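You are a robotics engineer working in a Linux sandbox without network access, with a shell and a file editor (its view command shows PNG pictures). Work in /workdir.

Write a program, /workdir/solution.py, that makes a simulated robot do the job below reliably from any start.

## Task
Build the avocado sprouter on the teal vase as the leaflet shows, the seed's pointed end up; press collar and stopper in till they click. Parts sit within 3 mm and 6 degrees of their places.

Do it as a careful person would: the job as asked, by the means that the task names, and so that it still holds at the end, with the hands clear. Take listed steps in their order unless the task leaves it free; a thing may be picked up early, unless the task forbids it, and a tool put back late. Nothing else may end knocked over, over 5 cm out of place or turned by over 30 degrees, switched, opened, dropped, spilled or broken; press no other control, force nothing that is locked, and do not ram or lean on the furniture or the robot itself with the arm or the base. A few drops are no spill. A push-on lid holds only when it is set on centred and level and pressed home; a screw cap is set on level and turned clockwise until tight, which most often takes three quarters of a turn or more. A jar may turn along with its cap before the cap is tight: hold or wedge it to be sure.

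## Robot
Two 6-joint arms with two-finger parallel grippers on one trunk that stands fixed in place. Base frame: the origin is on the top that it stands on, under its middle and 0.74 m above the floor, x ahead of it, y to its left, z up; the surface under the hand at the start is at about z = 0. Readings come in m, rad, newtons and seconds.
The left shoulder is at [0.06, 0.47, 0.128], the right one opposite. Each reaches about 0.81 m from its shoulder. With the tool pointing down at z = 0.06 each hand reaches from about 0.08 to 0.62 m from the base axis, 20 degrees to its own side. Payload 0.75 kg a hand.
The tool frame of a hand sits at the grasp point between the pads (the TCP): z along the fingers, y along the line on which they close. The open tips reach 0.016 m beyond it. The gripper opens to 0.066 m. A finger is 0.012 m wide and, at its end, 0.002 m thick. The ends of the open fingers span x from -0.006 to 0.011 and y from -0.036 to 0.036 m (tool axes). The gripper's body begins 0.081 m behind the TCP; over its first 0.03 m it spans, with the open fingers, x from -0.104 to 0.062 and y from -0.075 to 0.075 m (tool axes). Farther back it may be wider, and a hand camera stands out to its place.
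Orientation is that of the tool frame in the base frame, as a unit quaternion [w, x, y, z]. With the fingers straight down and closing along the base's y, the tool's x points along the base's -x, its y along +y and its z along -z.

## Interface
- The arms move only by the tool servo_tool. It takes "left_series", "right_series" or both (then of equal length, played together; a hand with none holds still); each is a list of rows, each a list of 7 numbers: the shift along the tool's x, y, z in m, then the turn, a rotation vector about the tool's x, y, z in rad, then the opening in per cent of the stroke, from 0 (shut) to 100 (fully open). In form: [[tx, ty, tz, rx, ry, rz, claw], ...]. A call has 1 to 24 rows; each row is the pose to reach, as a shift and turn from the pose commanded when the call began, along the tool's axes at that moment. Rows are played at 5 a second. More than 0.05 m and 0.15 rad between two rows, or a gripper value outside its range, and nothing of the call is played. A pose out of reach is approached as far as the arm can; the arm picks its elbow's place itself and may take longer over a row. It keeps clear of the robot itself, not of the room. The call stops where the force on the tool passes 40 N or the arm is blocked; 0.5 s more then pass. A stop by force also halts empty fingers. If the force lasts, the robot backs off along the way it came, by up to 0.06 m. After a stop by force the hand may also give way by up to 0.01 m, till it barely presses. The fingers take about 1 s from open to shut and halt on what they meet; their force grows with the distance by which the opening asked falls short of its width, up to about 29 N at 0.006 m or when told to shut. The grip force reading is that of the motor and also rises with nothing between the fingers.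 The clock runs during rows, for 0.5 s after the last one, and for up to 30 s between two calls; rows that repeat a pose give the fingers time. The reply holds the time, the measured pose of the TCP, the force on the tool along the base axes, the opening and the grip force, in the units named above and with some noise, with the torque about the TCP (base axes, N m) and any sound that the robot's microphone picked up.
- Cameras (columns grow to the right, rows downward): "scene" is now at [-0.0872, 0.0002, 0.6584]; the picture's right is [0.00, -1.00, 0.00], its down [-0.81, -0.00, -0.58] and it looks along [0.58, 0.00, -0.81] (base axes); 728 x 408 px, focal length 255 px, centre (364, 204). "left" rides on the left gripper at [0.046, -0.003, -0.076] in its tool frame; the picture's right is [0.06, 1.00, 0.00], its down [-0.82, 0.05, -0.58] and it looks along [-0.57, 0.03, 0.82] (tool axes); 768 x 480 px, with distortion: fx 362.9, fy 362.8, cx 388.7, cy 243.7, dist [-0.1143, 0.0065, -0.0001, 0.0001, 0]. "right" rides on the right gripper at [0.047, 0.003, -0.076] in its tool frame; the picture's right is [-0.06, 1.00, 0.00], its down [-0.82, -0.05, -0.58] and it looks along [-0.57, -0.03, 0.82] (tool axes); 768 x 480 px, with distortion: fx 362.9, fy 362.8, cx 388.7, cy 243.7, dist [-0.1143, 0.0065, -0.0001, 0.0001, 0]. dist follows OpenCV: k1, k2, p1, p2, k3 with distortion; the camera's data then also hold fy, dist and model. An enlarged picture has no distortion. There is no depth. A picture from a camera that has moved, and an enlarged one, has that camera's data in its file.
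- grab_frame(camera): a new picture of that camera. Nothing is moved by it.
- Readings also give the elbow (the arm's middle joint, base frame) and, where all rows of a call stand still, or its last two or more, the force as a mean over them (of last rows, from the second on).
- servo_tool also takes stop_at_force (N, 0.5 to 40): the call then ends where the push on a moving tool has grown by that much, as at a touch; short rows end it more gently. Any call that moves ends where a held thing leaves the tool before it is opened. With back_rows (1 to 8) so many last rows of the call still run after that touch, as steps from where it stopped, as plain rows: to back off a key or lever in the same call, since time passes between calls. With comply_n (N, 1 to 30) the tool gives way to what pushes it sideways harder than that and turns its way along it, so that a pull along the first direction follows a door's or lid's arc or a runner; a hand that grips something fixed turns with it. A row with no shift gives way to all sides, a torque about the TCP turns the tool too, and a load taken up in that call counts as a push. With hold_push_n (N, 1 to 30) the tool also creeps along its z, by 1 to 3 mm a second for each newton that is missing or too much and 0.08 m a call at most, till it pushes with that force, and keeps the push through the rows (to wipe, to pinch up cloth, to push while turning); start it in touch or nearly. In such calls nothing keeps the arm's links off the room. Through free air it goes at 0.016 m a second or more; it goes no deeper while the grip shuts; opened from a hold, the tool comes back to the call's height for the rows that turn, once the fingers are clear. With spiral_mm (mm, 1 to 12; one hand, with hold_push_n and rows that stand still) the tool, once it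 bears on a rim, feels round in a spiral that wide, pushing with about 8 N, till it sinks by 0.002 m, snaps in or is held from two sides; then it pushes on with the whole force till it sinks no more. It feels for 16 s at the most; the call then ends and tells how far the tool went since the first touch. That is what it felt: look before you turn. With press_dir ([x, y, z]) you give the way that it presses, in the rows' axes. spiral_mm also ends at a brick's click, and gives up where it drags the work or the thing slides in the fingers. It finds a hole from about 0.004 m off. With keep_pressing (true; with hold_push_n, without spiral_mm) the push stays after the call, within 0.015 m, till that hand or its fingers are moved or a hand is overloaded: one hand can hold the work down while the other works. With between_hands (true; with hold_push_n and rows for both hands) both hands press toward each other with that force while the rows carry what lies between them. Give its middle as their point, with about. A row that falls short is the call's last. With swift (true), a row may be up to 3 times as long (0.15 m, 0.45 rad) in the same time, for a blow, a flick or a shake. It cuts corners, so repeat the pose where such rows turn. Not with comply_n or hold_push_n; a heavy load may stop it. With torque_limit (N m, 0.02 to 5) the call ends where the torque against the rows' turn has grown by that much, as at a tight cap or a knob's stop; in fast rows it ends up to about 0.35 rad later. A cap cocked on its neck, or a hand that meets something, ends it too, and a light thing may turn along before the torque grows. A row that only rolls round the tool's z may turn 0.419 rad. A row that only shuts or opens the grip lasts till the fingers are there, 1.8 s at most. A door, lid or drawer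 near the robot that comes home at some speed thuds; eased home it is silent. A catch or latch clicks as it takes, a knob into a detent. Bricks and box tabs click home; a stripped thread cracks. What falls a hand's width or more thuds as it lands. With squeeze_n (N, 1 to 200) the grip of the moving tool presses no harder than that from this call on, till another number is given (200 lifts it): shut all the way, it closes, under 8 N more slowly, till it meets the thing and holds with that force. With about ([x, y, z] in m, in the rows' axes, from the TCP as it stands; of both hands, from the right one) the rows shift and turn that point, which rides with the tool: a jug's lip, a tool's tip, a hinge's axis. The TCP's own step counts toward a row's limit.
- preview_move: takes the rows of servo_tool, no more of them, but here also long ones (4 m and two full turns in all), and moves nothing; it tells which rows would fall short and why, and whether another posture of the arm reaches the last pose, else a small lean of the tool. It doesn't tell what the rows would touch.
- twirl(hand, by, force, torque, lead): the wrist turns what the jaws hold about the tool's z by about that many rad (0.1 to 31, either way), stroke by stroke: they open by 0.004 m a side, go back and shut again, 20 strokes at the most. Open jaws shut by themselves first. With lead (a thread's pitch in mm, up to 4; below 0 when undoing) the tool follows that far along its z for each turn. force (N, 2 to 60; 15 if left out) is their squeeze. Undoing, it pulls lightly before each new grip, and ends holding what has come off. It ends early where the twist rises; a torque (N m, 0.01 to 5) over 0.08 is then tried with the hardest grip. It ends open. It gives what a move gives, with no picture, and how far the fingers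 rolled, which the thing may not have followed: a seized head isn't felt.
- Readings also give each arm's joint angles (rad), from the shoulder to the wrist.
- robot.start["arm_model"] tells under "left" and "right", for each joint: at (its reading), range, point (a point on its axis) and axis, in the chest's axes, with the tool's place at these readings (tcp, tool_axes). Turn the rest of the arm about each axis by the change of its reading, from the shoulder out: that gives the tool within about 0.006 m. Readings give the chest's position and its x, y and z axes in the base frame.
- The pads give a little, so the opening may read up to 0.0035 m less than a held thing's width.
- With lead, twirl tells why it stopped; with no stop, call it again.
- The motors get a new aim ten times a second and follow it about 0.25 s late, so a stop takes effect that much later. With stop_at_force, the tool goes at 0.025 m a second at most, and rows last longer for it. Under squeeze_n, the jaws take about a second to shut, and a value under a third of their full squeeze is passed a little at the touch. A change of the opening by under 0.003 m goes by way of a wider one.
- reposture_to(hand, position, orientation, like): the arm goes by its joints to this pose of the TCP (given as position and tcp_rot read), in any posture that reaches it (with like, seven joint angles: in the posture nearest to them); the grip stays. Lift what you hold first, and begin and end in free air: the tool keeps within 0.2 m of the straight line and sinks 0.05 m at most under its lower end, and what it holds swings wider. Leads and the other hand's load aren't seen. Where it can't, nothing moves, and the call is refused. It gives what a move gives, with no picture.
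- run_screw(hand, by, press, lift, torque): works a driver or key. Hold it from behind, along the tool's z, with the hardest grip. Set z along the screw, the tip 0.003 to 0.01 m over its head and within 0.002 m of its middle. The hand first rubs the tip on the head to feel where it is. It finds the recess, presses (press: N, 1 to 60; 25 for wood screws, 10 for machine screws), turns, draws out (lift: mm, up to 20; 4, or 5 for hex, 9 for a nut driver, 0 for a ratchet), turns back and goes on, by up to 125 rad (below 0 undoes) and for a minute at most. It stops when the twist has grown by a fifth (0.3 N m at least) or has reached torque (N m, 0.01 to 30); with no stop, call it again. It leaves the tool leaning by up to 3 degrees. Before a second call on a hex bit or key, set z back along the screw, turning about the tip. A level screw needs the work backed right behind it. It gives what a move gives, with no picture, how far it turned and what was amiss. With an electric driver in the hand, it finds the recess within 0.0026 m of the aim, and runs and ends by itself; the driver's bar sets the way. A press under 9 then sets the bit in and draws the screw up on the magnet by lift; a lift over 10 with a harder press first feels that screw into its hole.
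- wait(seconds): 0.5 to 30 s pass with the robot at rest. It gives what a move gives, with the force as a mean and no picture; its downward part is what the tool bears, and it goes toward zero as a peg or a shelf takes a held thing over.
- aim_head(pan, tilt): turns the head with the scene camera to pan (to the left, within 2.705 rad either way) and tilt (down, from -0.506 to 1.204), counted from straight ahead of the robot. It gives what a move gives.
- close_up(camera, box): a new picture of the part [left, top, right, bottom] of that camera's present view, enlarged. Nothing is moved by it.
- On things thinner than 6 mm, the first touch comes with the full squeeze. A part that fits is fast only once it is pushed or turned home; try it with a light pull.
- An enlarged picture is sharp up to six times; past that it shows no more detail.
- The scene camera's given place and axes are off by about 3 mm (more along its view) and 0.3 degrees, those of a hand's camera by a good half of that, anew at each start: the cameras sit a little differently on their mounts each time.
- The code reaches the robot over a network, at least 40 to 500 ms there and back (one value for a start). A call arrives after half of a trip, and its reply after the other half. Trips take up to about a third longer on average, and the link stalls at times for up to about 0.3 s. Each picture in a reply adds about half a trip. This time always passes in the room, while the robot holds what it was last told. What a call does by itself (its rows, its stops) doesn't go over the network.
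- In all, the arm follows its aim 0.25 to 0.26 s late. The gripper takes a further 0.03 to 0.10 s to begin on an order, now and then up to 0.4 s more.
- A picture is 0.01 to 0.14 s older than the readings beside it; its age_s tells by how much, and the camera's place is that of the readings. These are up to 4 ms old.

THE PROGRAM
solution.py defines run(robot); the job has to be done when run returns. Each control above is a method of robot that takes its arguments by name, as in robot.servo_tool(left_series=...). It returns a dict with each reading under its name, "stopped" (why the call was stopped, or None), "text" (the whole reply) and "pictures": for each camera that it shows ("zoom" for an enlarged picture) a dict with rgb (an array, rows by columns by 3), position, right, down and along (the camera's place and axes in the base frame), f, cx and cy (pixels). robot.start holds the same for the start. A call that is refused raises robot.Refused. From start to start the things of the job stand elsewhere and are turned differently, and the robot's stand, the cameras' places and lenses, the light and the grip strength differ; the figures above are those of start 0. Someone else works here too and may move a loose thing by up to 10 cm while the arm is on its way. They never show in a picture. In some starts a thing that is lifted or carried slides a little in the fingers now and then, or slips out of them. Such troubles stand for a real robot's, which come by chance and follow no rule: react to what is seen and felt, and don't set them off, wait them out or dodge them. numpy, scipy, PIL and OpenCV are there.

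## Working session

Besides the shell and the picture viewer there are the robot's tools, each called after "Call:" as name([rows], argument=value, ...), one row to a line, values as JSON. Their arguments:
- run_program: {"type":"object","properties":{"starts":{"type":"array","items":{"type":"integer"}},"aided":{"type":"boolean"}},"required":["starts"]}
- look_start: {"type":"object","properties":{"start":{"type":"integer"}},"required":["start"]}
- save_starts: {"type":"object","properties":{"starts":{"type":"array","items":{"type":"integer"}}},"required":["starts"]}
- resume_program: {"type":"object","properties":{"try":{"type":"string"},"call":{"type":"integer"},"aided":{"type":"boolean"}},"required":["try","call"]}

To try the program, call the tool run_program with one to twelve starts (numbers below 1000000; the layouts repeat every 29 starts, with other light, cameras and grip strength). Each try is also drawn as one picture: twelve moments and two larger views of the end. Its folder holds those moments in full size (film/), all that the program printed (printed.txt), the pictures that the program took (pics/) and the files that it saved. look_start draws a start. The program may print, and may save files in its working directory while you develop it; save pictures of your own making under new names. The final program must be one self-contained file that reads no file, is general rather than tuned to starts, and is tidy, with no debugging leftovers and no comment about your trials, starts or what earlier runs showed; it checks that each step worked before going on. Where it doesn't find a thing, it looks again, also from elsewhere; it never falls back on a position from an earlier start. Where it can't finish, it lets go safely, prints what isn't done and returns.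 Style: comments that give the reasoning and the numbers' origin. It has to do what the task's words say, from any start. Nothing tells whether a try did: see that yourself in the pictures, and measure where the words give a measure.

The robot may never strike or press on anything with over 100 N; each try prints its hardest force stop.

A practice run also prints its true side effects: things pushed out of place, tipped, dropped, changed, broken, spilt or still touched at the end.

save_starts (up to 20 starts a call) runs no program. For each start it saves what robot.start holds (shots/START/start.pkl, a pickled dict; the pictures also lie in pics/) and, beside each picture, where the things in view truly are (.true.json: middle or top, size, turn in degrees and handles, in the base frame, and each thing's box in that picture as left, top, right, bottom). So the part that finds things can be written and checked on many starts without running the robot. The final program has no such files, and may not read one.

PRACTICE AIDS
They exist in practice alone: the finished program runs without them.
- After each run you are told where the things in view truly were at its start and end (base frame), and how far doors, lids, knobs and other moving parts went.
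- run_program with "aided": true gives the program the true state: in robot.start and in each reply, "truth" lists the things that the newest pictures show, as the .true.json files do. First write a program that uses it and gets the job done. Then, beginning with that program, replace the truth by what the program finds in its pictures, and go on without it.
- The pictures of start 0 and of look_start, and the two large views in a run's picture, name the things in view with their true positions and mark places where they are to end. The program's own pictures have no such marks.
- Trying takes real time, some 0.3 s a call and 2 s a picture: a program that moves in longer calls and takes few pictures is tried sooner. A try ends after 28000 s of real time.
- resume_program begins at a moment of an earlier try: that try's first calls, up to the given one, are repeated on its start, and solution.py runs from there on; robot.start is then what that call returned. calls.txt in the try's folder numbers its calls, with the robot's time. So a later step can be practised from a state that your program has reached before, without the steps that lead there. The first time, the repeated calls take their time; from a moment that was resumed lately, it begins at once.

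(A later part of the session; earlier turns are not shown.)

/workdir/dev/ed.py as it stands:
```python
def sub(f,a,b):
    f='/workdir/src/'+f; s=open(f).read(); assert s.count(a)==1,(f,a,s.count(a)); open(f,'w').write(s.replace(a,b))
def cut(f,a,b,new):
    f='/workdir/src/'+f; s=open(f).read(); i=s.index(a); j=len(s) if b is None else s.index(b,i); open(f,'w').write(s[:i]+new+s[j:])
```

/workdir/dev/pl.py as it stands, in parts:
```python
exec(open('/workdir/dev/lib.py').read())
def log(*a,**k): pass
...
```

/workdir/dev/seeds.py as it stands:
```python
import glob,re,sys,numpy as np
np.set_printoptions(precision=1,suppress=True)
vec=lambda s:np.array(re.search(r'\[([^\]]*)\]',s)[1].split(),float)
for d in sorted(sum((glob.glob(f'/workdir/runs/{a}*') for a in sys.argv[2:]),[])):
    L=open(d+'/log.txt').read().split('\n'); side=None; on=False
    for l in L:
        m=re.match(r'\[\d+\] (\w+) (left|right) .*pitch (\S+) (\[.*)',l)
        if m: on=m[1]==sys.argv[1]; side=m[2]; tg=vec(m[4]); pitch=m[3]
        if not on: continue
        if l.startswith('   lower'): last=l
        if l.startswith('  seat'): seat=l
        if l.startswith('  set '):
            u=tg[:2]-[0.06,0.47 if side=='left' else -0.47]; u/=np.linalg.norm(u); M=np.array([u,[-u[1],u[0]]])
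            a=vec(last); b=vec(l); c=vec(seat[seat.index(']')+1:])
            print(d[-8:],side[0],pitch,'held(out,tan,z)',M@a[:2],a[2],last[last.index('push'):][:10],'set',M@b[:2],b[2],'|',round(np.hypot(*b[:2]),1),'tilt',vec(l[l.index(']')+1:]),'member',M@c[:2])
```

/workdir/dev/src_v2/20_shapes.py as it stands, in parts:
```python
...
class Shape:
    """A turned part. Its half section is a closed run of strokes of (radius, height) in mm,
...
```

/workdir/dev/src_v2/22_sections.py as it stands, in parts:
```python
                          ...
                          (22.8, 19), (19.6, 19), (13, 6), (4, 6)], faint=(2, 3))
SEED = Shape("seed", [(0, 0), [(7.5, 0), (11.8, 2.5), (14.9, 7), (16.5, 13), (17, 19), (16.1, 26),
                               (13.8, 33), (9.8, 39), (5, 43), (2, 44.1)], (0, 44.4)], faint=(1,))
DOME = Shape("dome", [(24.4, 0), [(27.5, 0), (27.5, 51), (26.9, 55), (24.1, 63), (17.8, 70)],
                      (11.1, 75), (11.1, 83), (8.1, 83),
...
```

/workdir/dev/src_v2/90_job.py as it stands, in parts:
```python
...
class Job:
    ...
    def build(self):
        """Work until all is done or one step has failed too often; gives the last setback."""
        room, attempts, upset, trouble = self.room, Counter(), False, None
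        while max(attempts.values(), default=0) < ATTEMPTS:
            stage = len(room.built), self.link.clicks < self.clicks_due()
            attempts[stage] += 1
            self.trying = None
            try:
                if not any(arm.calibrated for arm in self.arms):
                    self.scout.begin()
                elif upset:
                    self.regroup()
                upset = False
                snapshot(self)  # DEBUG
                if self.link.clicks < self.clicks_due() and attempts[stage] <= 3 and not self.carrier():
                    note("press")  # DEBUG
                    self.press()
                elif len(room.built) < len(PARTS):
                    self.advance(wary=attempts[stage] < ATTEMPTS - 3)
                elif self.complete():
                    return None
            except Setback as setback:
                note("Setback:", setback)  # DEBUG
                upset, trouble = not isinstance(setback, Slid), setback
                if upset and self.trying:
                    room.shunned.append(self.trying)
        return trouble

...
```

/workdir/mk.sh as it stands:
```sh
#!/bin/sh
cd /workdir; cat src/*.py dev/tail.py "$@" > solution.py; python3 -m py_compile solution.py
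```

```bash
cd /workdir && python3 - <<'EOF'
import sys; sys.path.insert(0,'/workdir/dev')
from ed import *
cut('22_sections.py','SEED = Shape','DOME = Shape','''SEED = Shape("seed", [(0, 0), [(7.6, 0), (11.9, 2.5), (15.1, 7), (16.7, 13), (17.15, 19), (16.25, 26),
                               (13.9, 33), (9.9, 39), (5, 43), (2, 44.1)], (0, 44.4)], faint=(1,))
''')
EOF
for x in "132 261" "126 219" "119 262" "123 252" "128 228"; do set -- $x; echo == $1; sed -n "/^\[$2\] press/,\$p" runs/043_start$1/log.txt | grep -a -v -e creep -e refit -e final -e route| head -26 | sed 's/want.*got/got/' | cut -c1-150; done
```

```text
== 132
[261] press
  seat stopper [159.5  46.    0.6] 0.68 [-0.   0.1  0.1] 0.81 | mine [159.1  47.  211.6] 0.0
    nudge [ 0.4 -0.1 -2.9] err [0.4 0.4 2.7] got [-0.3  0.6 -0.  -2.4 -1.8] F [1.  3.5 4.1]
    nudge [-0.2 -0.3 -2.7] err [ 0.1  0.1 -2.8] got [  0.5   0.2  17.4  -1.1 -11.1] F [1.4 6.6 4.4]
   lower [0.2 0.2 7.1] tilt 0.2 push 0.0 1
    nudge [-0.1 -0.1 -3. ] err [0.1 0.3 2. ] got [-0.2 -0.4  4.2  0.8 -4.3] F [ 0.6  0.5 -0.2]
   lower [0.1 0.4 6.1] tilt 0.2 push -2.2 1
[269]    heard snap, pop stopped None
    nudge [-0.1 -0.2 -3. ] err [0.1 0.6 0.3] got [  0.1  -0.8  10.5   0.  -10. ] F [ 1.   8.  10.6]
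   lower [0.2 0.8 3.4] tilt 0.2 push 8.6 1
    nudge [-0.1 -0.4 -3. ] err [-0.1 -0.1  2.9] got [-0.1 -3.8  6.7  0.8 -4.4] F [0.5 1.9 5.5]
   lower [-0.   0.3  3.3] tilt 0.1 push 3.5 1
[271]    heard snap stopped None
    nudge [ 0.  -0.2 -3. ] err [-0.   0.1  3. ] got [-0.2 -1.1  2.   0.6 -1.7] F [ 0.8  8.4 10. ]
   lower [-0.1  0.2  3.3] tilt 0.1 push 8.0 2
[272]    heard pop stopped None
[273] press
  seat stopper [159.6  46.3  -0. ] 0.67 [-0.  0. -0.] 0.8 | mine [159.   46.6 210.9] 0.0
    nudge [-0.2  0.3 -2. ] err [ 0.5 -0.3 -3.1] got [ -0.3  -4.   23.6  -0.1 -19.2] F [1.1 5.4 0.7]
    nudge [-0.4  0.3  1.9] err [ 0.1 -0.8  4.3] got [  0.3  -0.4 -19.7   0.2  16.9] F [-0.8 -1.9 -3.4]
    nudge [-0.1  0.7 -2.8] err [-1.   0.9  0.9] got [  0.4  -0.4   8.1   5.6 -12.5] F [ 0.   2.7 -1. ]
    nudge [ 0.7 -0.5 -1.3] err [-0.5  0.3  1.2] got [-0.3 -0.   0.2 -0.5  0.8] F [0.7 6.9 1.8]
   lower [-0.7  0.4 10.7] tilt 0.5 push -0.2 1
    nudge [ 0.4 -0.2 -3. ] err [-0.5 -0.   0.9] got [ 0.2 -0.7  7.7 -0.1 -4.7] F [1.4 8.4 3.5]
   lower [-0.8  0.2  8.6] tilt 0.3 push 0.0 1
    nudge [ 0.4 -0.1 -3. ] err [-0.4  0.2 -0.8] got [ -0.2  -0.5  13.2   0.6 -10.8] F [1.2 9.6 3.6]
== 126
[219] press
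  seat stopper [205.5  15.2   1. ] 0.62 [ 0.1 -0.   0.1] 0.76 | mine [206.4  15.2 212. ] 0.0
    nudge [-0.2 -0.2 -3.1] err [0.3 0.2 2.5] got [-0.   0.4  1.3 -0.4 -0.8] F [-0.2  1.2  3.3]
    nudge [-0.2 -0.2 -2.7] err [-0.1 -0.1 -1.1] got [ 0.3  0.5 11.1  0.4 -6.5] F [0.8 3.1 3.3]
   lower [-0.  -0.1  8.8] tilt 0.4 push 0.0 1
    nudge [ 0.  0. -3.] err [ 0.3  0.2 -1. ] got [ -0.1  -0.1  13.5  -0.8 -12.3] F [0.1 3.9 3.1]
   lower [0.3 0.2 4.8] tilt 0.5 push 0.0 1
[227]    heard snap, pop stopped None
    nudge [-0.2 -0.1 -3. ] err [0.  0.1 1.5] got [-0.  -0.3  5.3  0.5 -4.1] F [-2.3 -5.   0.3]
   lower [0.2 0.2 3.3] tilt 0.5 push -1.7 1
[228]    heard snap stopped None
    nudge [-0.1 -0.1 -3. ] err [0.1 0.4 2.9] got [ 0.3 -1.5  3.3 -0.3 -5.1] F [1.8 6.1 9.7]
   lower [0.2 0.5 3.2] tilt 0.4 push 7.7 2
[229]    heard pop stopped None
[230] press
  seat stopper [206.1  15.2   0.1] 0.72 [ 0.   0.  -0.1] 0.75 | mine [206.3  15.2 210.9] 0.0
   lower [-0.2  0.3 10.5] tilt 0.3 push 0.0 1
    nudge [ 0.1 -0.2 -3. ] err [ 0.4 -0.   0. ] got [ -0.6  -2.3  13.7  -1.  -11.6] F [1.5 7.  2.3]
   lower [0.3 0.1 7.5] tilt 0.3 push 0.0 1
    nudge [-0.2 -0.1 -3. ] err [0.1 0.1 1.2] got [ 0.3  0.4  5.2 -0.2 -4. ] F [1.4 7.7 3.4]
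   lower [0.2 0.2 5.7] tilt 0.4 push 0.0 1
[237]    heard snap stopped None
    nudge [-0.1 -0.1 -3. ] err [ 0.1 -0.   1.8] got [ -0.   -5.4  13.2  -0.1 -12.6] F [2.7 8.7 7.3]
   lower [0.3 0.  4.5] tilt 0.3 push 1.9 2
  seat vase [205.9  15.5   0.3] 0.72 [-0.9 -0.3 -0. ] 0.65 | mine [205.   15.2  56.3] 0.0
== 119
[262] press
  seat stopper [293.   75.    1.5] 0.64 [ 0.1 -0.   0. ] 0.82 | mine [294.3  74.7 212.4] 0.0
    nudge [ 0.2 -0.3 -1.3] err [0.2 0.5 0.3] got [ 0.6  0.   3.2  0.8 -3. ] F [ 2.5 -4.   3.4]
   lower [0.2 0.6 9.7] tilt 0.2 push 0.0 1
    nudge [-0.1 -0.3 -3. ] err [-0.1  0.7 -2.5] got [ -0.   -0.1  17.8   0.2 -13.8] F [ 4.6 -3.8  3.4]
   lower [-0.1  1.   4.2] tilt 0.3 push 0.0 1
    nudge [ 0.  -0.5 -3. ] err [ 0.2 -1.   3.2] got [-1.5  0.1  0.6  0.7 -7.7] F [ 2.  -3.3  2.7]
   lower [ 0.2 -0.5  4.4] tilt 0.3 push -0.7 1
[270]    heard snap, pop stopped None
    nudge [-0.1  0.3 -3. ] err [ 0.2 -0.9  1.5] got [ -0.1  -0.9   7.   -0.9 -10.1] F [ 3.  -5.1  8.1]
   lower [ 0.3 -1.2  2.9] tilt 0.5 push 2.7 1
    nudge [-0.2  0.6 -2.9] err [ 0.  -0.3  2.8] got [ -0.2  -6.3  10.1   0.6 -10.6] F [ 3.  -5.1 10.4]
   lower [ 0.2 -0.9  2.8] tilt 0.9 push 5.0 1
[272]    heard snap stopped None
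    nudge [-0.1  0.4 -2.8] err [-0.1  0.1  2.8] got [ 0.5 -3.5  5.1 -0.7 -3.5] F [ 3.6 -6.  10.5]
   lower [-0.  -0.3  2.8] tilt 1.0 push 5.1 2
  seat vase [292.5  74.4   0.4] 0.78 [ 0.2 -0.   0. ] 0.65 | mine [292.8  74.4  56.4] 0.1
== 123
[252] press
  seat stopper [301.1  50.8   1.4] 0.6 [0.  0.  0.1] 0.85 | mine [301.6  50.8 212.4] 0.0
    nudge [-0.7  0.  -0.3] err [-0.2 -0.  -1.2] got [-1.7 -0.4  5.   0.3 -2.5] F [ 3.4 -4.5  2.8]
   lower [ 0.3 -0.   8.1] tilt 0.3 push 0.0 1
[258]    heard snap stopped None
    nudge [-0.2  0.  -3. ] err [ 0.1 -0.2 -1.5] got [  2.8   0.2  14.9  -7.5 -14.7] F [ 2.1 -3.7  4.5]
   lower [ 0.3 -0.2  3.5] tilt 0.5 push 0.0 2
  seat vase [300.8  50.    0.4] 0.71 [-0.1  0.  -0. ] 0.67 | mine [300.8  50.1  56.4] 0.1
== 128
[228] press
  seat stopper [295.4  62.2   0.9] 0.57 [ 0.  -0.   0.1] 0.83 | mine [295.7  62.3 211.9] 0.0
    nudge [ 0.2 -0.8  0.8] err [ 0.3  0.4 -2.4] got [-0.6  0.1  4.2 -1.5 -1.4] F [ 4.4 11.9  4.3]
    nudge [-0.2 -0.5  2. ] err [-0.2 -0.6  4. ] got [ -0.2   0.  -20.2   0.8  18.1] F [-3.7 -7.5 -5.4]
    nudge [ 0.1  0.4 -2.5] err [ 0.4  1.2 -3.3] got [  0.1  -0.6  21.2  -0.1 -21.3] F [4.2 8.5 4.7]
    nudge [-0.3 -0.8  1.8] err [-0.6 -1.  -0.9] got [ 0.4 -0.9 -3.7 -0.5 11.9] F [-2.  -4.8 -4. ]
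   lower [-0.5 -0.7  7.5] tilt 0.8 push -6.0 1
    nudge [ 0.3  0.3 -3. ] err [1.  1.  1.5] got [ -0.7   0.4   6.2  -1.2 -12.6] F [2.2 6.8 1.9]
   lower [0.7 0.7 6. ] tilt 0.5 push -0.1 1
[238]    heard snap stopped None
    nudge [-0.4 -0.3 -3. ] err [-0.1 -0.9  0.5] got [ 0.4 -0.2  6.4 -1.6  2.5] F [ 0.9  2.  -0.3]
   lower [ 0.3 -0.5  3.5] tilt 0.9 push -2.3 2
  seat vase [294.2  61.4   0.6] 0.74 [0.1 0.  0. ] 0.63 | mine [294.3  61.4  56.6] 0.0
```

```bash
cd /workdir && python3 - <<'EOF'
import sys; sys.path.insert(0,'/workdir/dev')
from ed import *
sub('90_job.py','attempts[stage] <= 3 and','attempts[stage] <= 5 and')
EOF
./mk.sh; rm -f runs/0[0-3]*/big_*.npy
```

```text
(no output)
```

Call:
run_program(starts=[130,131,133,134,135,136,137,138,139,140,141,142])

```text
start 130: the program ran to its end; ended at 610 s after 338 calls; force stops 0; side effects: none; picture: runs/044_start130/film.png
truly, at the start (base frame, m): sprouting vase middle [0.287, 0.084, 0.056], turned 162.0 degrees; seed cradle middle [0.146, -0.09, 0.01], turned -89.0 degrees; avocado seed middle [0.232, -0.338, 0.022], turned -133.0 degrees; glass dome middle [0.405, -0.011, 0.042], turned 152.0 degrees; cork collar middle [0.434, -0.096, 0.011], turned 87.0 degrees; vent stopper middle [0.22, -0.192, 0.012], turned 180.0 degrees; sprouter leaflet middle [0.598, 0.06, 0.133], turned -88.0 degrees; sprouter parts tray middle [0.322, -0.17, 0.007], turned -78.0 degrees
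truly, at the end (base frame, m): sprouting vase middle [0.366, 0.121, 0.056], turned 161.0 degrees; seed cradle middle [0.365, 0.121, 0.126], turned -64.0 degrees; avocado seed middle [0.365, 0.119, 0.145], turned -72.0 degrees; glass dome middle [0.365, 0.121, 0.167], turned 167.0 degrees; cork collar middle [0.366, 0.121, 0.115], turned 149.0 degrees; vent stopper middle [0.365, 0.121, 0.211], turned -88.0 degrees
[44] Setback: the vase is no longer where it was
[57] collar right 2.06 pitch 10 [0.16 0.02 0.  ]
[84] collar left 0.64 pitch 9 [0.363 0.122 0.104]
[113] press
[123]    heard snap stopped None
[126] cradle left 0.64 pitch 17 [0.364 0.122 0.118]
[171] seed right 2.02 pitch 2 [0.16 0.   0.  ]
[197] seed left 0.57 pitch 10 [0.364 0.122 0.123]
[228] dome left 0.37 pitch 18 [0.365 0.121 0.125]
[262] stopper right 2.29 pitch 2 [ 0.12 -0.06  0.  ]
[291] stopper left 0.73 pitch 9 [0.363 0.122 0.2  ]
[321] press
[330]    heard snap, pop stopped None
[334]    heard snap stopped None
[335]    heard pop stopped None
[336]    heard snap stopped None
The sprouter is built.

start 131: the program ran to its end; ended at 568 s after 286 calls; force stops 0; side effects: none; picture: runs/044_start131/film.png
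truly, at the start (base frame, m): sprouting vase middle [0.375, 0.06, 0.056], turned 18.0 degrees; seed cradle middle [0.214, -0.012, 0.01], turned 117.0 degrees; avocado seed middle [0.122, -0.117, 0.022], turned 85.0 degrees; glass dome middle [0.421, -0.057, 0.042], turned -90.0 degrees; cork collar middle [0.312, -0.375, 0.011], turned 84.0 degrees; vent stopper middle [0.46, -0.284, 0.012], turned -139.0 degrees; sprouter leaflet middle [0.582, -0.024, 0.133], turned -90.0 degrees; sprouter parts tray middle [0.322, -0.22, 0.007], turned -90.0 degrees
truly, at the end (base frame, m): sprouting vase middle [0.375, 0.06, 0.056], turned 18.0 degrees; seed cradle middle [0.374, 0.061, 0.126], turned 131.0 degrees; avocado seed middle [0.373, 0.06, 0.145], turned 115.0 degrees; glass dome middle [0.373, 0.061, 0.167], turned -91.0 degrees; cork collar middle [0.375, 0.06, 0.115], turned 84.0 degrees; vent stopper middle [0.373, 0.061, 0.211], turned -75.0 degrees; sprouter parts tray middle [0.322, -0.22, 0.007], turned -90.0 degrees
[45] collar right 1.36 pitch 25 [0.373 0.059 0.104]
[76] press
[85]    heard snap stopped None
[91] cradle left 0.65 pitch 10 [0.376 0.06  0.118]
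[138] seed left 0.67 pitch 18 [0.377 0.06  0.123]
[172] dome left 0.67 pitch 25 [0.376 0.06  0.125]
[214] stopper right 2.12 pitch 10 [ 0.24 -0.02  0.  ]
[242] stopper left 0.77 pitch 17 [0.376 0.06  0.199]
[275] press
[283]    heard snap stopped None
The sprouter is built.

start 133: the program ran to its end; ended at 559 s after 260 calls; force stops 0; side effects: none; picture: runs/044_start133/film.png
truly, at the start (base frame, m): sprouting vase middle [0.306, 0.083, 0.056], turned -33.0 degrees; seed cradle middle [0.098, -0.246, 0.01], turned 176.0 degrees; avocado seed middle [0.209, -0.135, 0.022], turned 94.0 degrees; glass dome middle [0.342, -0.251, 0.047], turned 78.0 degrees; cork collar middle [0.344, -0.09, 0.016], turned 124.0 degrees; vent stopper middle [0.264, -0.329, 0.012], turned 28.0 degrees; sprouter parts tray middle [0.322, -0.17, 0.007], turned -90.0 degrees; sprouter leaflet middle [0.587, -0.038, 0.133], turned -97.0 degrees
truly, at the end (base frame, m): sprouting vase middle [0.302, 0.03, 0.056], turned -35.0 degrees; seed cradle middle [0.303, 0.03, 0.126], turned 116.0 degrees; avocado seed middle [0.303, 0.03, 0.145], turned 139.0 degrees; glass dome middle [0.303, 0.029, 0.167], turned 93.0 degrees; cork collar middle [0.302, 0.03, 0.115], turned 109.0 degrees; vent stopper middle [0.303, 0.029, 0.211], turned -31.0 degrees
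[44] Setback: the vase is no longer where it was
[57] collar right 0.78 pitch 17 [0.293 0.033 0.104]
[87]    heard snap stopped None
[93] cradle right 1.06 pitch 11 [0.296 0.033 0.117]
[132] seed right 0.89 pitch 18 [0.296 0.032 0.122]
[167]   peck failed seed [0.3 1.3 0.1]
[186] dome right 0.63 pitch 18 [0.296 0.033 0.125]
[219] stopper right 1.38 pitch 25 [0.297 0.032 0.199]
[248] press
[256]    heard snap stopped None
The sprouter is built.

start 134: the program ran to its end; ended at 748 s after 351 calls; force stops 0; side effects: none; picture: runs/044_start134/film.png
truly, at the start (base frame, m): sprouting vase middle [0.336, 0.157, 0.056], turned -152.0 degrees; seed cradle middle [0.446, -0.279, 0.01], turned -174.0 degrees; avocado seed middle [0.391, -0.007, 0.022], turned -116.0 degrees; glass dome middle [0.347, -0.257, 0.047], turned 6.0 degrees; cork collar middle [0.356, -0.118, 0.016], turned -90.0 degrees; vent stopper middle [0.153, -0.148, 0.012], turned -137.0 degrees; sprouter parts tray middle [0.322, -0.17, 0.007], turned -90.0 degrees; sprouter leaflet middle [0.582, 0.011, 0.133], turned -90.0 degrees
truly, at the end (base frame, m): sprouting vase middle [0.336, 0.157, 0.056], turned -152.0 degrees; seed cradle middle [0.337, 0.157, 0.126], turned -90.0 degrees; avocado seed middle [0.339, 0.157, 0.145], turned -101.0 degrees; glass dome middle [0.338, 0.158, 0.167], turned -123.0 degrees; cork collar middle [0.336, 0.157, 0.115], turned -75.0 degrees; vent stopper middle [0.338, 0.158, 0.211], turned -111.0 degrees
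[43] collar left 1.04 pitch 25 [0.339 0.16  0.104]
[72]    heard snap stopped None
[77] cradle right 1.93 pitch 10 [0.16 0.   0.  ]
[104] cradle left 0.56 pitch 8 [0.34  0.161 0.117]
[133]   peck failed cradle [1.  1.6 8.3]
[147] seed left 0.64 pitch 18 [0.34  0.161 0.123]
[181]   peck failed seed [ 1.6 -0.7  0.8]
[200] dome right 1.57 pitch 10 [0.16 0.   0.  ]
[214]    heard None stopped stopped in row 5 (right hand): the held thing left the tool; the commanded pose is now the measured one
[214] Setback: the right arm was stopped: stopped in row 5 (right hand): the held thing left the tool; the commanded pose is now the measured one
[226] dome left 3.68 pitch -41 [ 0.12 -0.06  0.  ]
[260] dome left 0.31 pitch 18 [0.336 0.159 0.126]
[297] stopper left 0.85 pitch 25 [0.341 0.162 0.2  ]
[337]    heard snap, pop stopped None
[340] press
[348]    heard snap stopped None
The sprouter is built.

start 135: the program ran to its end; ended at 592 s after 307 calls; force stops 0; side effects: none; picture: runs/044_start135/film.png
truly, at the start (base frame, m): sprouting vase middle [0.208, 0.058, 0.056], turned -178.0 degrees; seed cradle middle [0.3, -0.342, 0.01], turned -123.0 degrees; avocado seed middle [0.394, -0.308, 0.022], turned 164.0 degrees; glass dome middle [0.376, 0.127, 0.042], turned 157.0 degrees; cork collar middle [0.277, -0.099, 0.016], turned -167.0 degrees; vent stopper middle [0.159, -0.335, 0.012], turned -10.0 degrees; sprouter parts tray middle [0.272, -0.17, 0.007], turned -90.0 degrees; sprouter leaflet middle [0.533, -0.086, 0.133], turned -91.0 degrees
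truly, at the end (base frame, m): sprouting vase middle [0.208, 0.057, 0.056], turned -178.0 degrees; seed cradle middle [0.208, 0.057, 0.126], turned -80.0 degrees; avocado seed middle [0.208, 0.058, 0.145], turned -138.0 degrees; glass dome middle [0.208, 0.056, 0.167], turned 127.0 degrees; cork collar middle [0.208, 0.057, 0.115], turned -151.0 degrees; vent stopper middle [0.208, 0.056, 0.211], turned -54.0 degrees
[41] collar right 0.75 pitch 17 [0.206 0.057 0.104]
[74] press
[82]    heard snap stopped None
[86] cradle right 0.8 pitch 10 [0.208 0.057 0.118]
[123] seed right 0.73 pitch 17 [0.208 0.057 0.123]
[157] dome left 0.28 pitch 10 [0.209 0.058 0.125]
[191] stopper right 10.53 pitch -43 [ 0.132 -0.08   0.013]
[222] stopper right 5.08 pitch -34 [ 0.12 -0.08  0.  ]
[252] stopper left 0.69 pitch 16 [0.209 0.056 0.2  ]
[278] press
[287]    heard snap, pop stopped None
[290]    heard snap stopped None
[291]    heard pop stopped None
[292] press
[303]    heard snap stopped None
[304]    heard pop stopped None
[305]    heard snap stopped None
The sprouter is built.

start 136: the program ran to its end; ended at 520 s after 245 calls; force stops 0; side effects: none; picture: runs/044_start136/film.png
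truly, at the start (base frame, m): sprouting vase middle [0.223, 0.042, 0.056], turned 128.0 degrees; seed cradle middle [0.316, -0.076, 0.015], turned -54.0 degrees; avocado seed middle [0.391, -0.001, 0.022], turned -70.0 degrees; glass dome middle [0.23, -0.348, 0.042], turned 82.0 degrees; cork collar middle [0.364, 0.079, 0.011], turned 73.0 degrees; vent stopper middle [0.477, -0.23, 0.012], turned 33.0 degrees; sprouter parts tray middle [0.322, -0.17, 0.007], turned -90.0 degrees; sprouter leaflet middle [0.58, 0.027, 0.133], turned -91.0 degrees
truly, at the end (base frame, m): sprouting vase middle [0.223, 0.042, 0.056], turned 128.0 degrees; seed cradle middle [0.222, 0.042, 0.126], turned -70.0 degrees; avocado seed middle [0.222, 0.04, 0.145], turned -86.0 degrees; glass dome middle [0.222, 0.041, 0.167], turned 100.0 degrees; cork collar middle [0.223, 0.042, 0.115], turned 58.0 degrees; vent stopper middle [0.222, 0.041, 0.211], turned 78.0 degrees
[41] collar left 0.65 pitch 10 [0.219 0.041 0.104]
[71] press
[81]    heard snap stopped None
[84] cradle right 0.72 pitch 10 [0.222 0.041 0.118]
[115] seed left 0.64 pitch 18 [0.221 0.041 0.123]
[148]   peck failed seed [ 0.5 -1.1 -0.3]
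[163] dome right 0.71 pitch 18 [0.222 0.041 0.126]
[199] stopper right 0.89 pitch 17 [0.221 0.04  0.199]
[234] press
[241]    heard snap stopped None
The sprouter is built.

start 137: the program ran to its end; ended at 450 s after 246 calls; force stops 0; side effects: none; picture: runs/044_start137/film.png
truly, at the start (base frame, m): sprouting vase middle [0.287, 0.048, 0.056], turned 90.0 degrees; seed cradle middle [0.16, -0.125, 0.01], turned -170.0 degrees; avocado seed middle [0.43, -0.056, 0.022], turned 112.0 degrees; glass dome middle [0.371, -0.197, 0.047], turned -109.0 degrees; cork collar middle [0.356, -0.118, 0.016], turned -90.0 degrees; vent stopper middle [0.238, -0.324, 0.012], turned -118.0 degrees; sprouter parts tray middle [0.322, -0.17, 0.007], turned -90.0 degrees; sprouter leaflet middle [0.609, 0.109, 0.133], turned -91.0 degrees
truly, at the end (base frame, m): sprouting vase middle [0.287, 0.048, 0.056], turned 90.0 degrees; seed cradle middle [0.287, 0.047, 0.126], turned -154.0 degrees; avocado seed middle [0.287, 0.048, 0.145], turned 127.0 degrees; glass dome middle [0.287, 0.048, 0.167], turned -91.0 degrees; cork collar middle [0.287, 0.048, 0.115], turned -15.0 degrees; vent stopper middle [0.287, 0.048, 0.211], turned -179.0 degrees
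[43] collar right 0.95 pitch 16 [0.287 0.051 0.104]
[75] press
[84]    heard snap stopped None
[89] cradle left 0.71 pitch 17 [0.289 0.052 0.118]
[123] seed right 0.76 pitch 19 [0.29  0.051 0.123]
[162] dome right 0.66 pitch 26 [0.289 0.052 0.125]
[203] stopper right 1.49 pitch 26 [0.289 0.052 0.199]
[234] press
[242]    heard snap stopped None
The sprouter is built.

start 138: the program ran to its end; ended at 445 s after 238 calls; force stops 0; side effects: none; picture: runs/044_start138/film.png
truly, at the start (base frame, m): sprouting vase middle [0.297, 0.068, 0.056], turned -42.0 degrees; seed cradle middle [0.449, 0.072, 0.01], turned 94.0 degrees; avocado seed middle [0.446, -0.189, 0.022], turned 123.0 degrees; glass dome middle [0.252, -0.319, 0.042], turned 172.0 degrees; cork collar middle [0.355, -0.084, 0.016], turned -117.0 degrees; vent stopper middle [0.355, -0.333, 0.012], turned -30.0 degrees; sprouter parts tray middle [0.322, -0.17, 0.007], turned -90.0 degrees; sprouter leaflet middle [0.609, -0.027, 0.133], turned -93.0 degrees
truly, at the end (base frame, m): sprouting vase middle [0.297, 0.068, 0.056], turned -42.0 degrees; seed cradle middle [0.297, 0.067, 0.126], turned 78.0 degrees; avocado seed middle [0.297, 0.068, 0.145], turned 152.0 degrees; glass dome middle [0.297, 0.067, 0.167], turned 172.0 degrees; cork collar middle [0.297, 0.068, 0.115], turned -117.0 degrees; vent stopper middle [0.297, 0.067, 0.211], turned -60.0 degrees
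[44] collar right 0.91 pitch 17 [0.297 0.068 0.104]
[72] press
[80]    heard snap stopped None
[85] cradle left 0.62 pitch 18 [0.297 0.068 0.118]
[118] seed right 0.97 pitch 17 [0.297 0.068 0.123]
[156] dome right 1.03 pitch 25 [0.297 0.068 0.125]
[192] stopper right 1.7 pitch 24 [0.296 0.067 0.199]
[224] press
[233]    heard snap stopped None
The sprouter is built.

start 139: the program ran to its end; ended at 593 s after 291 calls; force stops 0; side effects: none; picture: runs/044_start139/film.png
truly, at the start (base frame, m): sprouting vase middle [0.289, 0.14, 0.056], turned 104.0 degrees; seed cradle middle [0.299, 0.039, 0.01], turned 77.0 degrees; avocado seed middle [0.348, -0.097, 0.027], turned -27.0 degrees; glass dome middle [0.375, -0.248, 0.047], turned -64.0 degrees; cork collar middle [0.24, -0.343, 0.011], turned -137.0 degrees; vent stopper middle [0.18, -0.121, 0.012], turned -94.0 degrees; sprouter parts tray middle [0.322, -0.17, 0.007], turned -90.0 degrees; sprouter leaflet middle [0.593, 0.105, 0.133], turned -97.0 degrees
truly, at the end (base frame, m): sprouting vase middle [0.289, 0.14, 0.056], turned 104.0 degrees; seed cradle middle [0.288, 0.14, 0.126], turned 62.0 degrees; avocado seed middle [0.29, 0.14, 0.145], turned -17.0 degrees; glass dome middle [0.288, 0.141, 0.167], turned 0.0 degrees; cork collar middle [0.289, 0.14, 0.115], turned -62.0 degrees; vent stopper middle [0.288, 0.141, 0.211], turned -80.0 degrees
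[43] collar right 2.15 pitch 2 [0.16 0.   0.  ]
[73] collar left 0.64 pitch 9 [0.285 0.14  0.104]
[106] press
[114]    heard snap stopped None
[118] cradle left 0.75 pitch 2 [0.287 0.14  0.118]
[148] seed left 0.83 pitch 25 [0.287 0.141 0.123]
[153] Setback: the seed is no longer where it was
[166] seed left 0.7 pitch 17 [0.284 0.139 0.123]
[183] Setback: the seed has swung in the fingers
[201] dome right 1.55 pitch 10 [0.16 0.   0.  ]
[227] dome left 0.27 pitch 10 [0.287 0.14  0.126]
[261] stopper left 0.77 pitch 17 [0.287 0.141 0.2  ]
[286]    heard snap stopped None
The sprouter is built.

start 140: the program ran to its end; ended at 472 s after 254 calls; force stops 0; side effects: none; picture: runs/044_start140/film.png
truly, at the start (base frame, m): sprouting vase middle [0.315, 0.092, 0.056], turned -34.0 degrees; seed cradle middle [0.198, -0.188, 0.01], turned -163.0 degrees; avocado seed middle [0.147, -0.067, 0.022], turned -179.0 degrees; glass dome middle [0.345, -0.104, 0.047], turned -141.0 degrees; cork collar middle [0.319, -0.315, 0.013], turned -131.0 degrees; vent stopper middle [0.321, -0.194, 0.017], turned 112.0 degrees; sprouter parts tray middle [0.322, -0.17, 0.007], turned -90.0 degrees; sprouter leaflet middle [0.603, 0.024, 0.133], turned -94.0 degrees
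truly, at the end (base frame, m): sprouting vase middle [0.315, 0.092, 0.056], turned -34.0 degrees; seed cradle middle [0.314, 0.091, 0.126], turned -121.0 degrees; avocado seed middle [0.313, 0.092, 0.145], turned -167.0 degrees; glass dome middle [0.314, 0.091, 0.167], turned -141.0 degrees; cork collar middle [0.315, 0.092, 0.115], turned 6.0 degrees; vent stopper middle [0.314, 0.091, 0.211], turned 157.0 degrees
[44] collar right 1.4 pitch 19 [0.31  0.091 0.104]
[76] press
[83]    heard snap stopped None
[87] cradle right 1.29 pitch 25 [0.311 0.091 0.117]
[117] seed left 0.6 pitch 17 [0.31  0.091 0.123]
[152] dome left 0.54 pitch 25 [0.311 0.09  0.125]
[191] stopper right 2.07 pitch 2 [ 0.14 -0.08  0.  ]
[216] stopper left 0.7 pitch 17 [0.311 0.09  0.199]
[249]    heard snap stopped None
The sprouter is built.

start 141: the program ran to its end; ended at 560 s after 300 calls; force stops 0; side effects: none; picture: runs/044_start141/film.png
truly, at the start (base frame, m): sprouting vase middle [0.384, 0.105, 0.056], turned 68.0 degrees; seed cradle middle [0.273, -0.076, 0.015], turned 27.0 degrees; avocado seed middle [0.259, -0.341, 0.022], turned -39.0 degrees; glass dome middle [0.307, -0.214, 0.047], turned 27.0 degrees; cork collar middle [0.271, 0.01, 0.011], turned 18.0 degrees; vent stopper middle [0.155, -0.123, 0.012], turned -157.0 degrees; sprouter parts tray middle [0.322, -0.17, 0.007], turned -90.0 degrees; sprouter leaflet middle [0.608, 0.004, 0.133], turned -91.0 degrees
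truly, at the end (base frame, m): sprouting vase middle [0.384, 0.105, 0.056], turned 68.0 degrees; seed cradle middle [0.384, 0.105, 0.126], turned -2.0 degrees; avocado seed middle [0.384, 0.103, 0.145], turned 42.0 degrees; glass dome middle [0.383, 0.105, 0.167], turned 87.0 degrees; cork collar middle [0.384, 0.105, 0.115], turned 33.0 degrees; vent stopper middle [0.383, 0.105, 0.211], turned -129.0 degrees
[43] collar left 0.67 pitch 10 [0.378 0.108 0.104]
[71]    heard snap stopped None
[76] cradle left 1.03 pitch 16 [0.382 0.108 0.117]
[109] seed right 1.98 pitch 2 [ 0.12 -0.06  0.  ]
[113] Setback: the seed is no longer where it was
[125] seed right 1.93 pitch 2 [ 0.12 -0.06  0.  ]
[152] seed left 0.6 pitch 17 [0.378 0.108 0.123]
[189] dome right 1.6 pitch 10 [0.16 0.   0.  ]
[216] dome left 0.3 pitch 10 [0.383 0.108 0.125]
[252] stopper left 0.8 pitch 17 [0.381 0.108 0.199]
[287] press
[294]    heard snap, pop stopped None
[296]    heard snap stopped None
The sprouter is built.

start 142: the program ran to its end; ended at 556 s after 308 calls; force stops 0; side effects: none; picture: runs/044_start142/film.png
truly, at the start (base frame, m): sprouting vase middle [0.291, 0.147, 0.056], turned -89.0 degrees; seed cradle middle [0.354, 0.033, 0.01], turned -140.0 degrees; avocado seed middle [0.177, -0.077, 0.022], turned 93.0 degrees; glass dome middle [0.258, 0.031, 0.042], turned 139.0 degrees; cork collar middle [0.447, -0.126, 0.011], turned 179.0 degrees; vent stopper middle [0.331, -0.192, 0.017], turned -119.0 degrees; sprouter parts tray middle [0.322, -0.17, 0.007], turned -90.0 degrees; sprouter leaflet middle [0.602, 0.028, 0.133], turned -92.0 degrees
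truly, at the end (base frame, m): sprouting vase middle [0.291, 0.147, 0.056], turned -89.0 degrees; seed cradle middle [0.291, 0.147, 0.126], turned -154.0 degrees; avocado seed middle [0.29, 0.146, 0.145], turned 108.0 degrees; glass dome middle [0.29, 0.147, 0.167], turned 140.0 degrees; cork collar middle [0.291, 0.147, 0.115], turned -31.0 degrees; vent stopper middle [0.29, 0.147, 0.211], turned -59.0 degrees
[44] collar right 2.13 pitch 10 [0.12 0.   0.  ]
[74] collar left 0.73 pitch 9 [0.289 0.147 0.104]
[103]   peck failed collar [1.3 0.5 4.1]
[118] press
[126]    heard snap stopped None
[130] cradle left 0.64 pitch 10 [0.288 0.147 0.118]
[161] seed left 0.63 pitch 18 [0.288 0.147 0.123]
[196] dome left 0.27 pitch 10 [0.288 0.146 0.126]
[234] stopper right 2.05 pitch 2 [ 0.14 -0.08  0.  ]
[262] stopper left 0.7 pitch 17 [0.287 0.146 0.201]
[292]   peck failed stopper [ 0.4 -1.3  8.2]
[303]    heard snap stopped None
The sprouter is built.
```

```bash
cd /workdir; python3 dev/seeds.py seed 044; python3 dev/seeds.py cradle 044 | cut -c1-150;  python3 dev/seeds.py dome 044 | cut -c1-150; grep -a 'final seed' runs/044*/log.txt | cut -c10-90
```

```text
start130 l 10 held(out,tan,z) [-0.2 -0.2] 0.5 push -1.0  set [ 0.5 -1.5] -0.1 | 1.6 tilt [0.3 0. ] member [ 0.1 -0.1]
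start131 l 18 held(out,tan,z) [-0.1 -0.3] 0.3 push 1.5 1 set [-0.7 -0.9] -0.3 | 1.2 tilt [ 0.7 -0.6] member [-0.1 -0.1]
start133 r 18 held(out,tan,z) [-0.  -0.2] 0.6 push -0.2  set [-0.2 -0.2] -0.1 | 0.3 tilt [0.3 0.1] member [0. 0.]
start134 l 18 held(out,tan,z) [1.1 0.1] 0.9 push 4.7 1 set [1.1 1.2] -0.4 | 1.6 tilt [-0.1 -0.1] member [0.1 0.3]
start135 r 17 held(out,tan,z) [ 0.8 -0.4] 0.1 push 0.0 1 set [ 1.  -0.5] -0.2 | 1.1 tilt [0.1 0.4] member [ 0.1 -0.2]
start136 l 18 held(out,tan,z) [-0.2 -0.2] 0.1 push 0.0 1 set [ 1.4 -0.9] -0.2 | 1.6 tilt [0.2 0.1] member [ 0.3 -0.1]
start137 r 19 held(out,tan,z) [ 0.5 -0.2] 0.0 push 1.2 1 set [-0.   0.1] -0.2 | 0.1 tilt [0.4 0.3] member [-0.1  0.1]
start138 r 17 held(out,tan,z) [ 0.3 -0.3] 0.5 push 0.9 1 set [ 0.4 -0.1] -0.2 | 0.4 tilt [0.  0.2] member [ 0.  -0.1]
start139 l 17 held(out,tan,z) [0.9 0.1] 0.5 push 3.6 1 set [0.7 0.5] -0.3 | 0.9 tilt [ 0.2 -0.3] member [ 0.2 -0.5]
start140 l 17 held(out,tan,z) [-0.2  0.2] 0.6 push -3.8  set [-1.2 -0.8] -0.0 | 1.4 tilt [ 0.5 -0.4] member [ 0.1 -0.1]
start141 l 17 held(out,tan,z) [0.1 0.3] -0.6 push 1.3 1 set [ 0.4 -0.8] 0.1 | 0.9 tilt [0.2 0.6] member [0.1 0.2]
start142 l 18 held(out,tan,z) [ 0.9 -0.9] -0.1 push 0.0 1 set [ 0.4 -1.9] -0.4 | 1.9 tilt [0.1 0.1] member [ 0.4 -0.4]
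start130 l 17 held(out,tan,z) [0.1 0.2] -0.3 push 4.2 1 set [ 0.7 -0.2] -0.4 | 0.8 tilt [ 0.2 -0.1] member [0. 0.]
start131 l 10 held(out,tan,z) [ 0.1 -0.5] 0.6 push 0.0 1 set [-0.5 -0.3] -0.3 | 0.5 tilt [ 0.2 -0.2] member [0. 0.]
start133 r 11 held(out,tan,z) [ 0.1 -0. ] 0.6 push 0.0 1 set [-0.1  0. ] -0.2 | 0.1 tilt [0.1 0.6] member [0. 0.]
start134 l 8 held(out,tan,z) [0.3 0. ] -0.4 push 1.0 1 set [-0.1  0.5] -0.3 | 0.5 tilt [ 0.2 -0.1] member [0. 0.]
start135 r 10 held(out,tan,z) [ 0.3 -0.2] -0.4 push 4.2 1 set [-0.3  0. ] -0.4 | 0.3 tilt [0.1 0.5] member [0. 0.]
start136 r 10 held(out,tan,z) [-0.   0.1] 0.7 push -0.2  set [0.2 0.2] -0.3 | 0.2 tilt [0.2 0.4] member [0. 0.]
start137 l 17 held(out,tan,z) [ 0.6 -0.2] 0.1 push -0.4  set [ 0.7 -0.5] -0.3 | 0.9 tilt [ 0.2 -0.3] member [0. 0.]
start138 l 18 held(out,tan,z) [-0.2  0.1] 0.1 push 0.0 1 set [ 0.8 -0.1] -0.4 | 0.9 tilt [ 0.3 -0.2] member [0. 0.]
start139 l 2 held(out,tan,z) [ 0.4 -0. ] -0.4 push 0.0 1 set [-0.3 -0.1] -0.2 | 0.3 tilt [ 0.3 -0.2] member [0. 0.]
start140 r 25 held(out,tan,z) [0. 0.] 0.3 push -0.6  set [0.1 0.1] -0.3 | 0.1 tilt [0.1 0.2] member [0. 0.]
start141 l 16 held(out,tan,z) [ 0.2 -0.3] 0.3 push 2.3 1 set [-0.1  0.3] -0.3 | 0.4 tilt [ 0.4 -0.2] member [0. 0.]
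start142 l 10 held(out,tan,z) [0.  0.2] 0.1 push 0.0 1 set [-0.  -0.4] -0.4 | 0.4 tilt [ 0.5 -0.3] member [0. 0.]
start130 l 18 held(out,tan,z) [-1.   0.7] -0.1 push 0.0 1 set [-0.5 -0.6] -0.3 | 0.8 tilt [ 0.1 -0.1] member [ 0.1 -0.2]
start131 l 25 held(out,tan,z) [0.7 0.3] 0.7 push 4.5 1 set [-0.4 -0.1] 0.3 | 0.4 tilt [ 0.6 -0.4] member [0. 0.]
start133 r 18 held(out,tan,z) [0. 0.] 0.5 push 0.0 1 set [-0.  -0.7] 0.1 | 0.7 tilt [-0.1  0.3] member [ 0.  -0.1]
start134 l 18 held(out,tan,z) [0.1 0.1] -0.4 push 1.6 1 set [0.2 1. ] -0.1 | 1.0 tilt [ 0.2 -0.4] member [0.3 0.4]
start135 l 10 held(out,tan,z) [0.5 0.2] 0.3 push 5.6 1 set [ 0.8 -0.2] -0.6 | 0.8 tilt [ 0.  -0.3] member [ 0.9 -0.3]
start136 r 18 held(out,tan,z) [-0.1 -0. ] 0.4 push 0.9 1 set [-1.1  0.1] 0.3 | 1.1 tilt [0. 0.] member [-0.1 -0. ]
start137 r 26 held(out,tan,z) [ 0.3 -0.4] 1.4 push 4.1 1 set [-0.2  0.1] 0.2 | 0.2 tilt [0.1 0.2] member [0. 0.]
start138 r 25 held(out,tan,z) [0.6 0.3] 0.5 push 3.5 1 set [-0.8  0.1] 0.2 | 0.8 tilt [0.3 0.6] member [-0.1  0.1]
start139 l 10 held(out,tan,z) [-0.1 -0.2] 0.2 push 0.4 1 set [-1.1 -0.4] -0.2 | 1.2 tilt [0.1 0. ] member [-0.2 -0.1]
start140 l 25 held(out,tan,z) [ 0.3 -0.5] 0.3 push 0.0 1 set [-0.4 -0.8] 0.5 | 0.9 tilt [ 0.5 -0.4] member [0.4 0. ]
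start141 l 10 held(out,tan,z) [-0.8 -0. ] -0.1 push -1.1  set [-0.8 -0.4] -0.5 | 0.9 tilt [ 0.4 -0.2] member [ 0.1 -0.1]
start142 l 10 held(out,tan,z) [-0.2 -0.3] 0.1 push -0.1  set [-0.2 -1. ] -0.9 | 1.0 tilt [ 0.3 -0.2] member [ 0.4 -0.3]
start130/log.txt:final seed [-0.3 -1.3 -0.5] [ 0.4 -0.1] 0.78 | mine [363.2 120.2
start131/log.txt:final seed [-0.7  0.  -0.5] [0.3 0. ] 0.86 | mine [374.9  60.2 1
start133/log.txt:final seed [-0.7 -0.2 -0.2] [0.7 0.1] 0.75 | mine [295.4  32.2 1
start134/log.txt:final seed [ 0.6 -1.   0.4] [0.6 0.2] 0.73 | mine [340.4 159.5 1
start135/log.txt:final seed [-4.6  1.1  0.3] [-52.   -1.2] 0.29 | mine [203.5  58
start136/log.txt:final seed [-0.2 -1.5 -0.2] [-0.1  0.1] 0.4 | mine [220.8  39.4 
start137/log.txt:final seed [-0.4 -0.  -0.1] [ 0.4 -0.1] 0.65 | mine [288.3  51.2
start138/log.txt:final seed [-0.5  0.4 -0.1] [0.5 0.4] 0.6 | mine [295.7  68.4 14
start139/log.txt:final seed [ 0.1 -0.7  0.1] [0.4 0.6] 0.8 | mine [287.  140.3 14
start140/log.txt:final seed [-1.1 -0.1 -0.7] [0.4 0.4] 0.75 | mine [310.2  90.3 1
start141/log.txt:final seed [-0.2 -1.5 -0.4] [ 0.4 -0.4] 0.8 | mine [380.8 107.5 
start142/log.txt:final seed [-0.8 -1.  -0.9] [0.2 0.2] 0.73 | mine [286.5 145.6 1
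```

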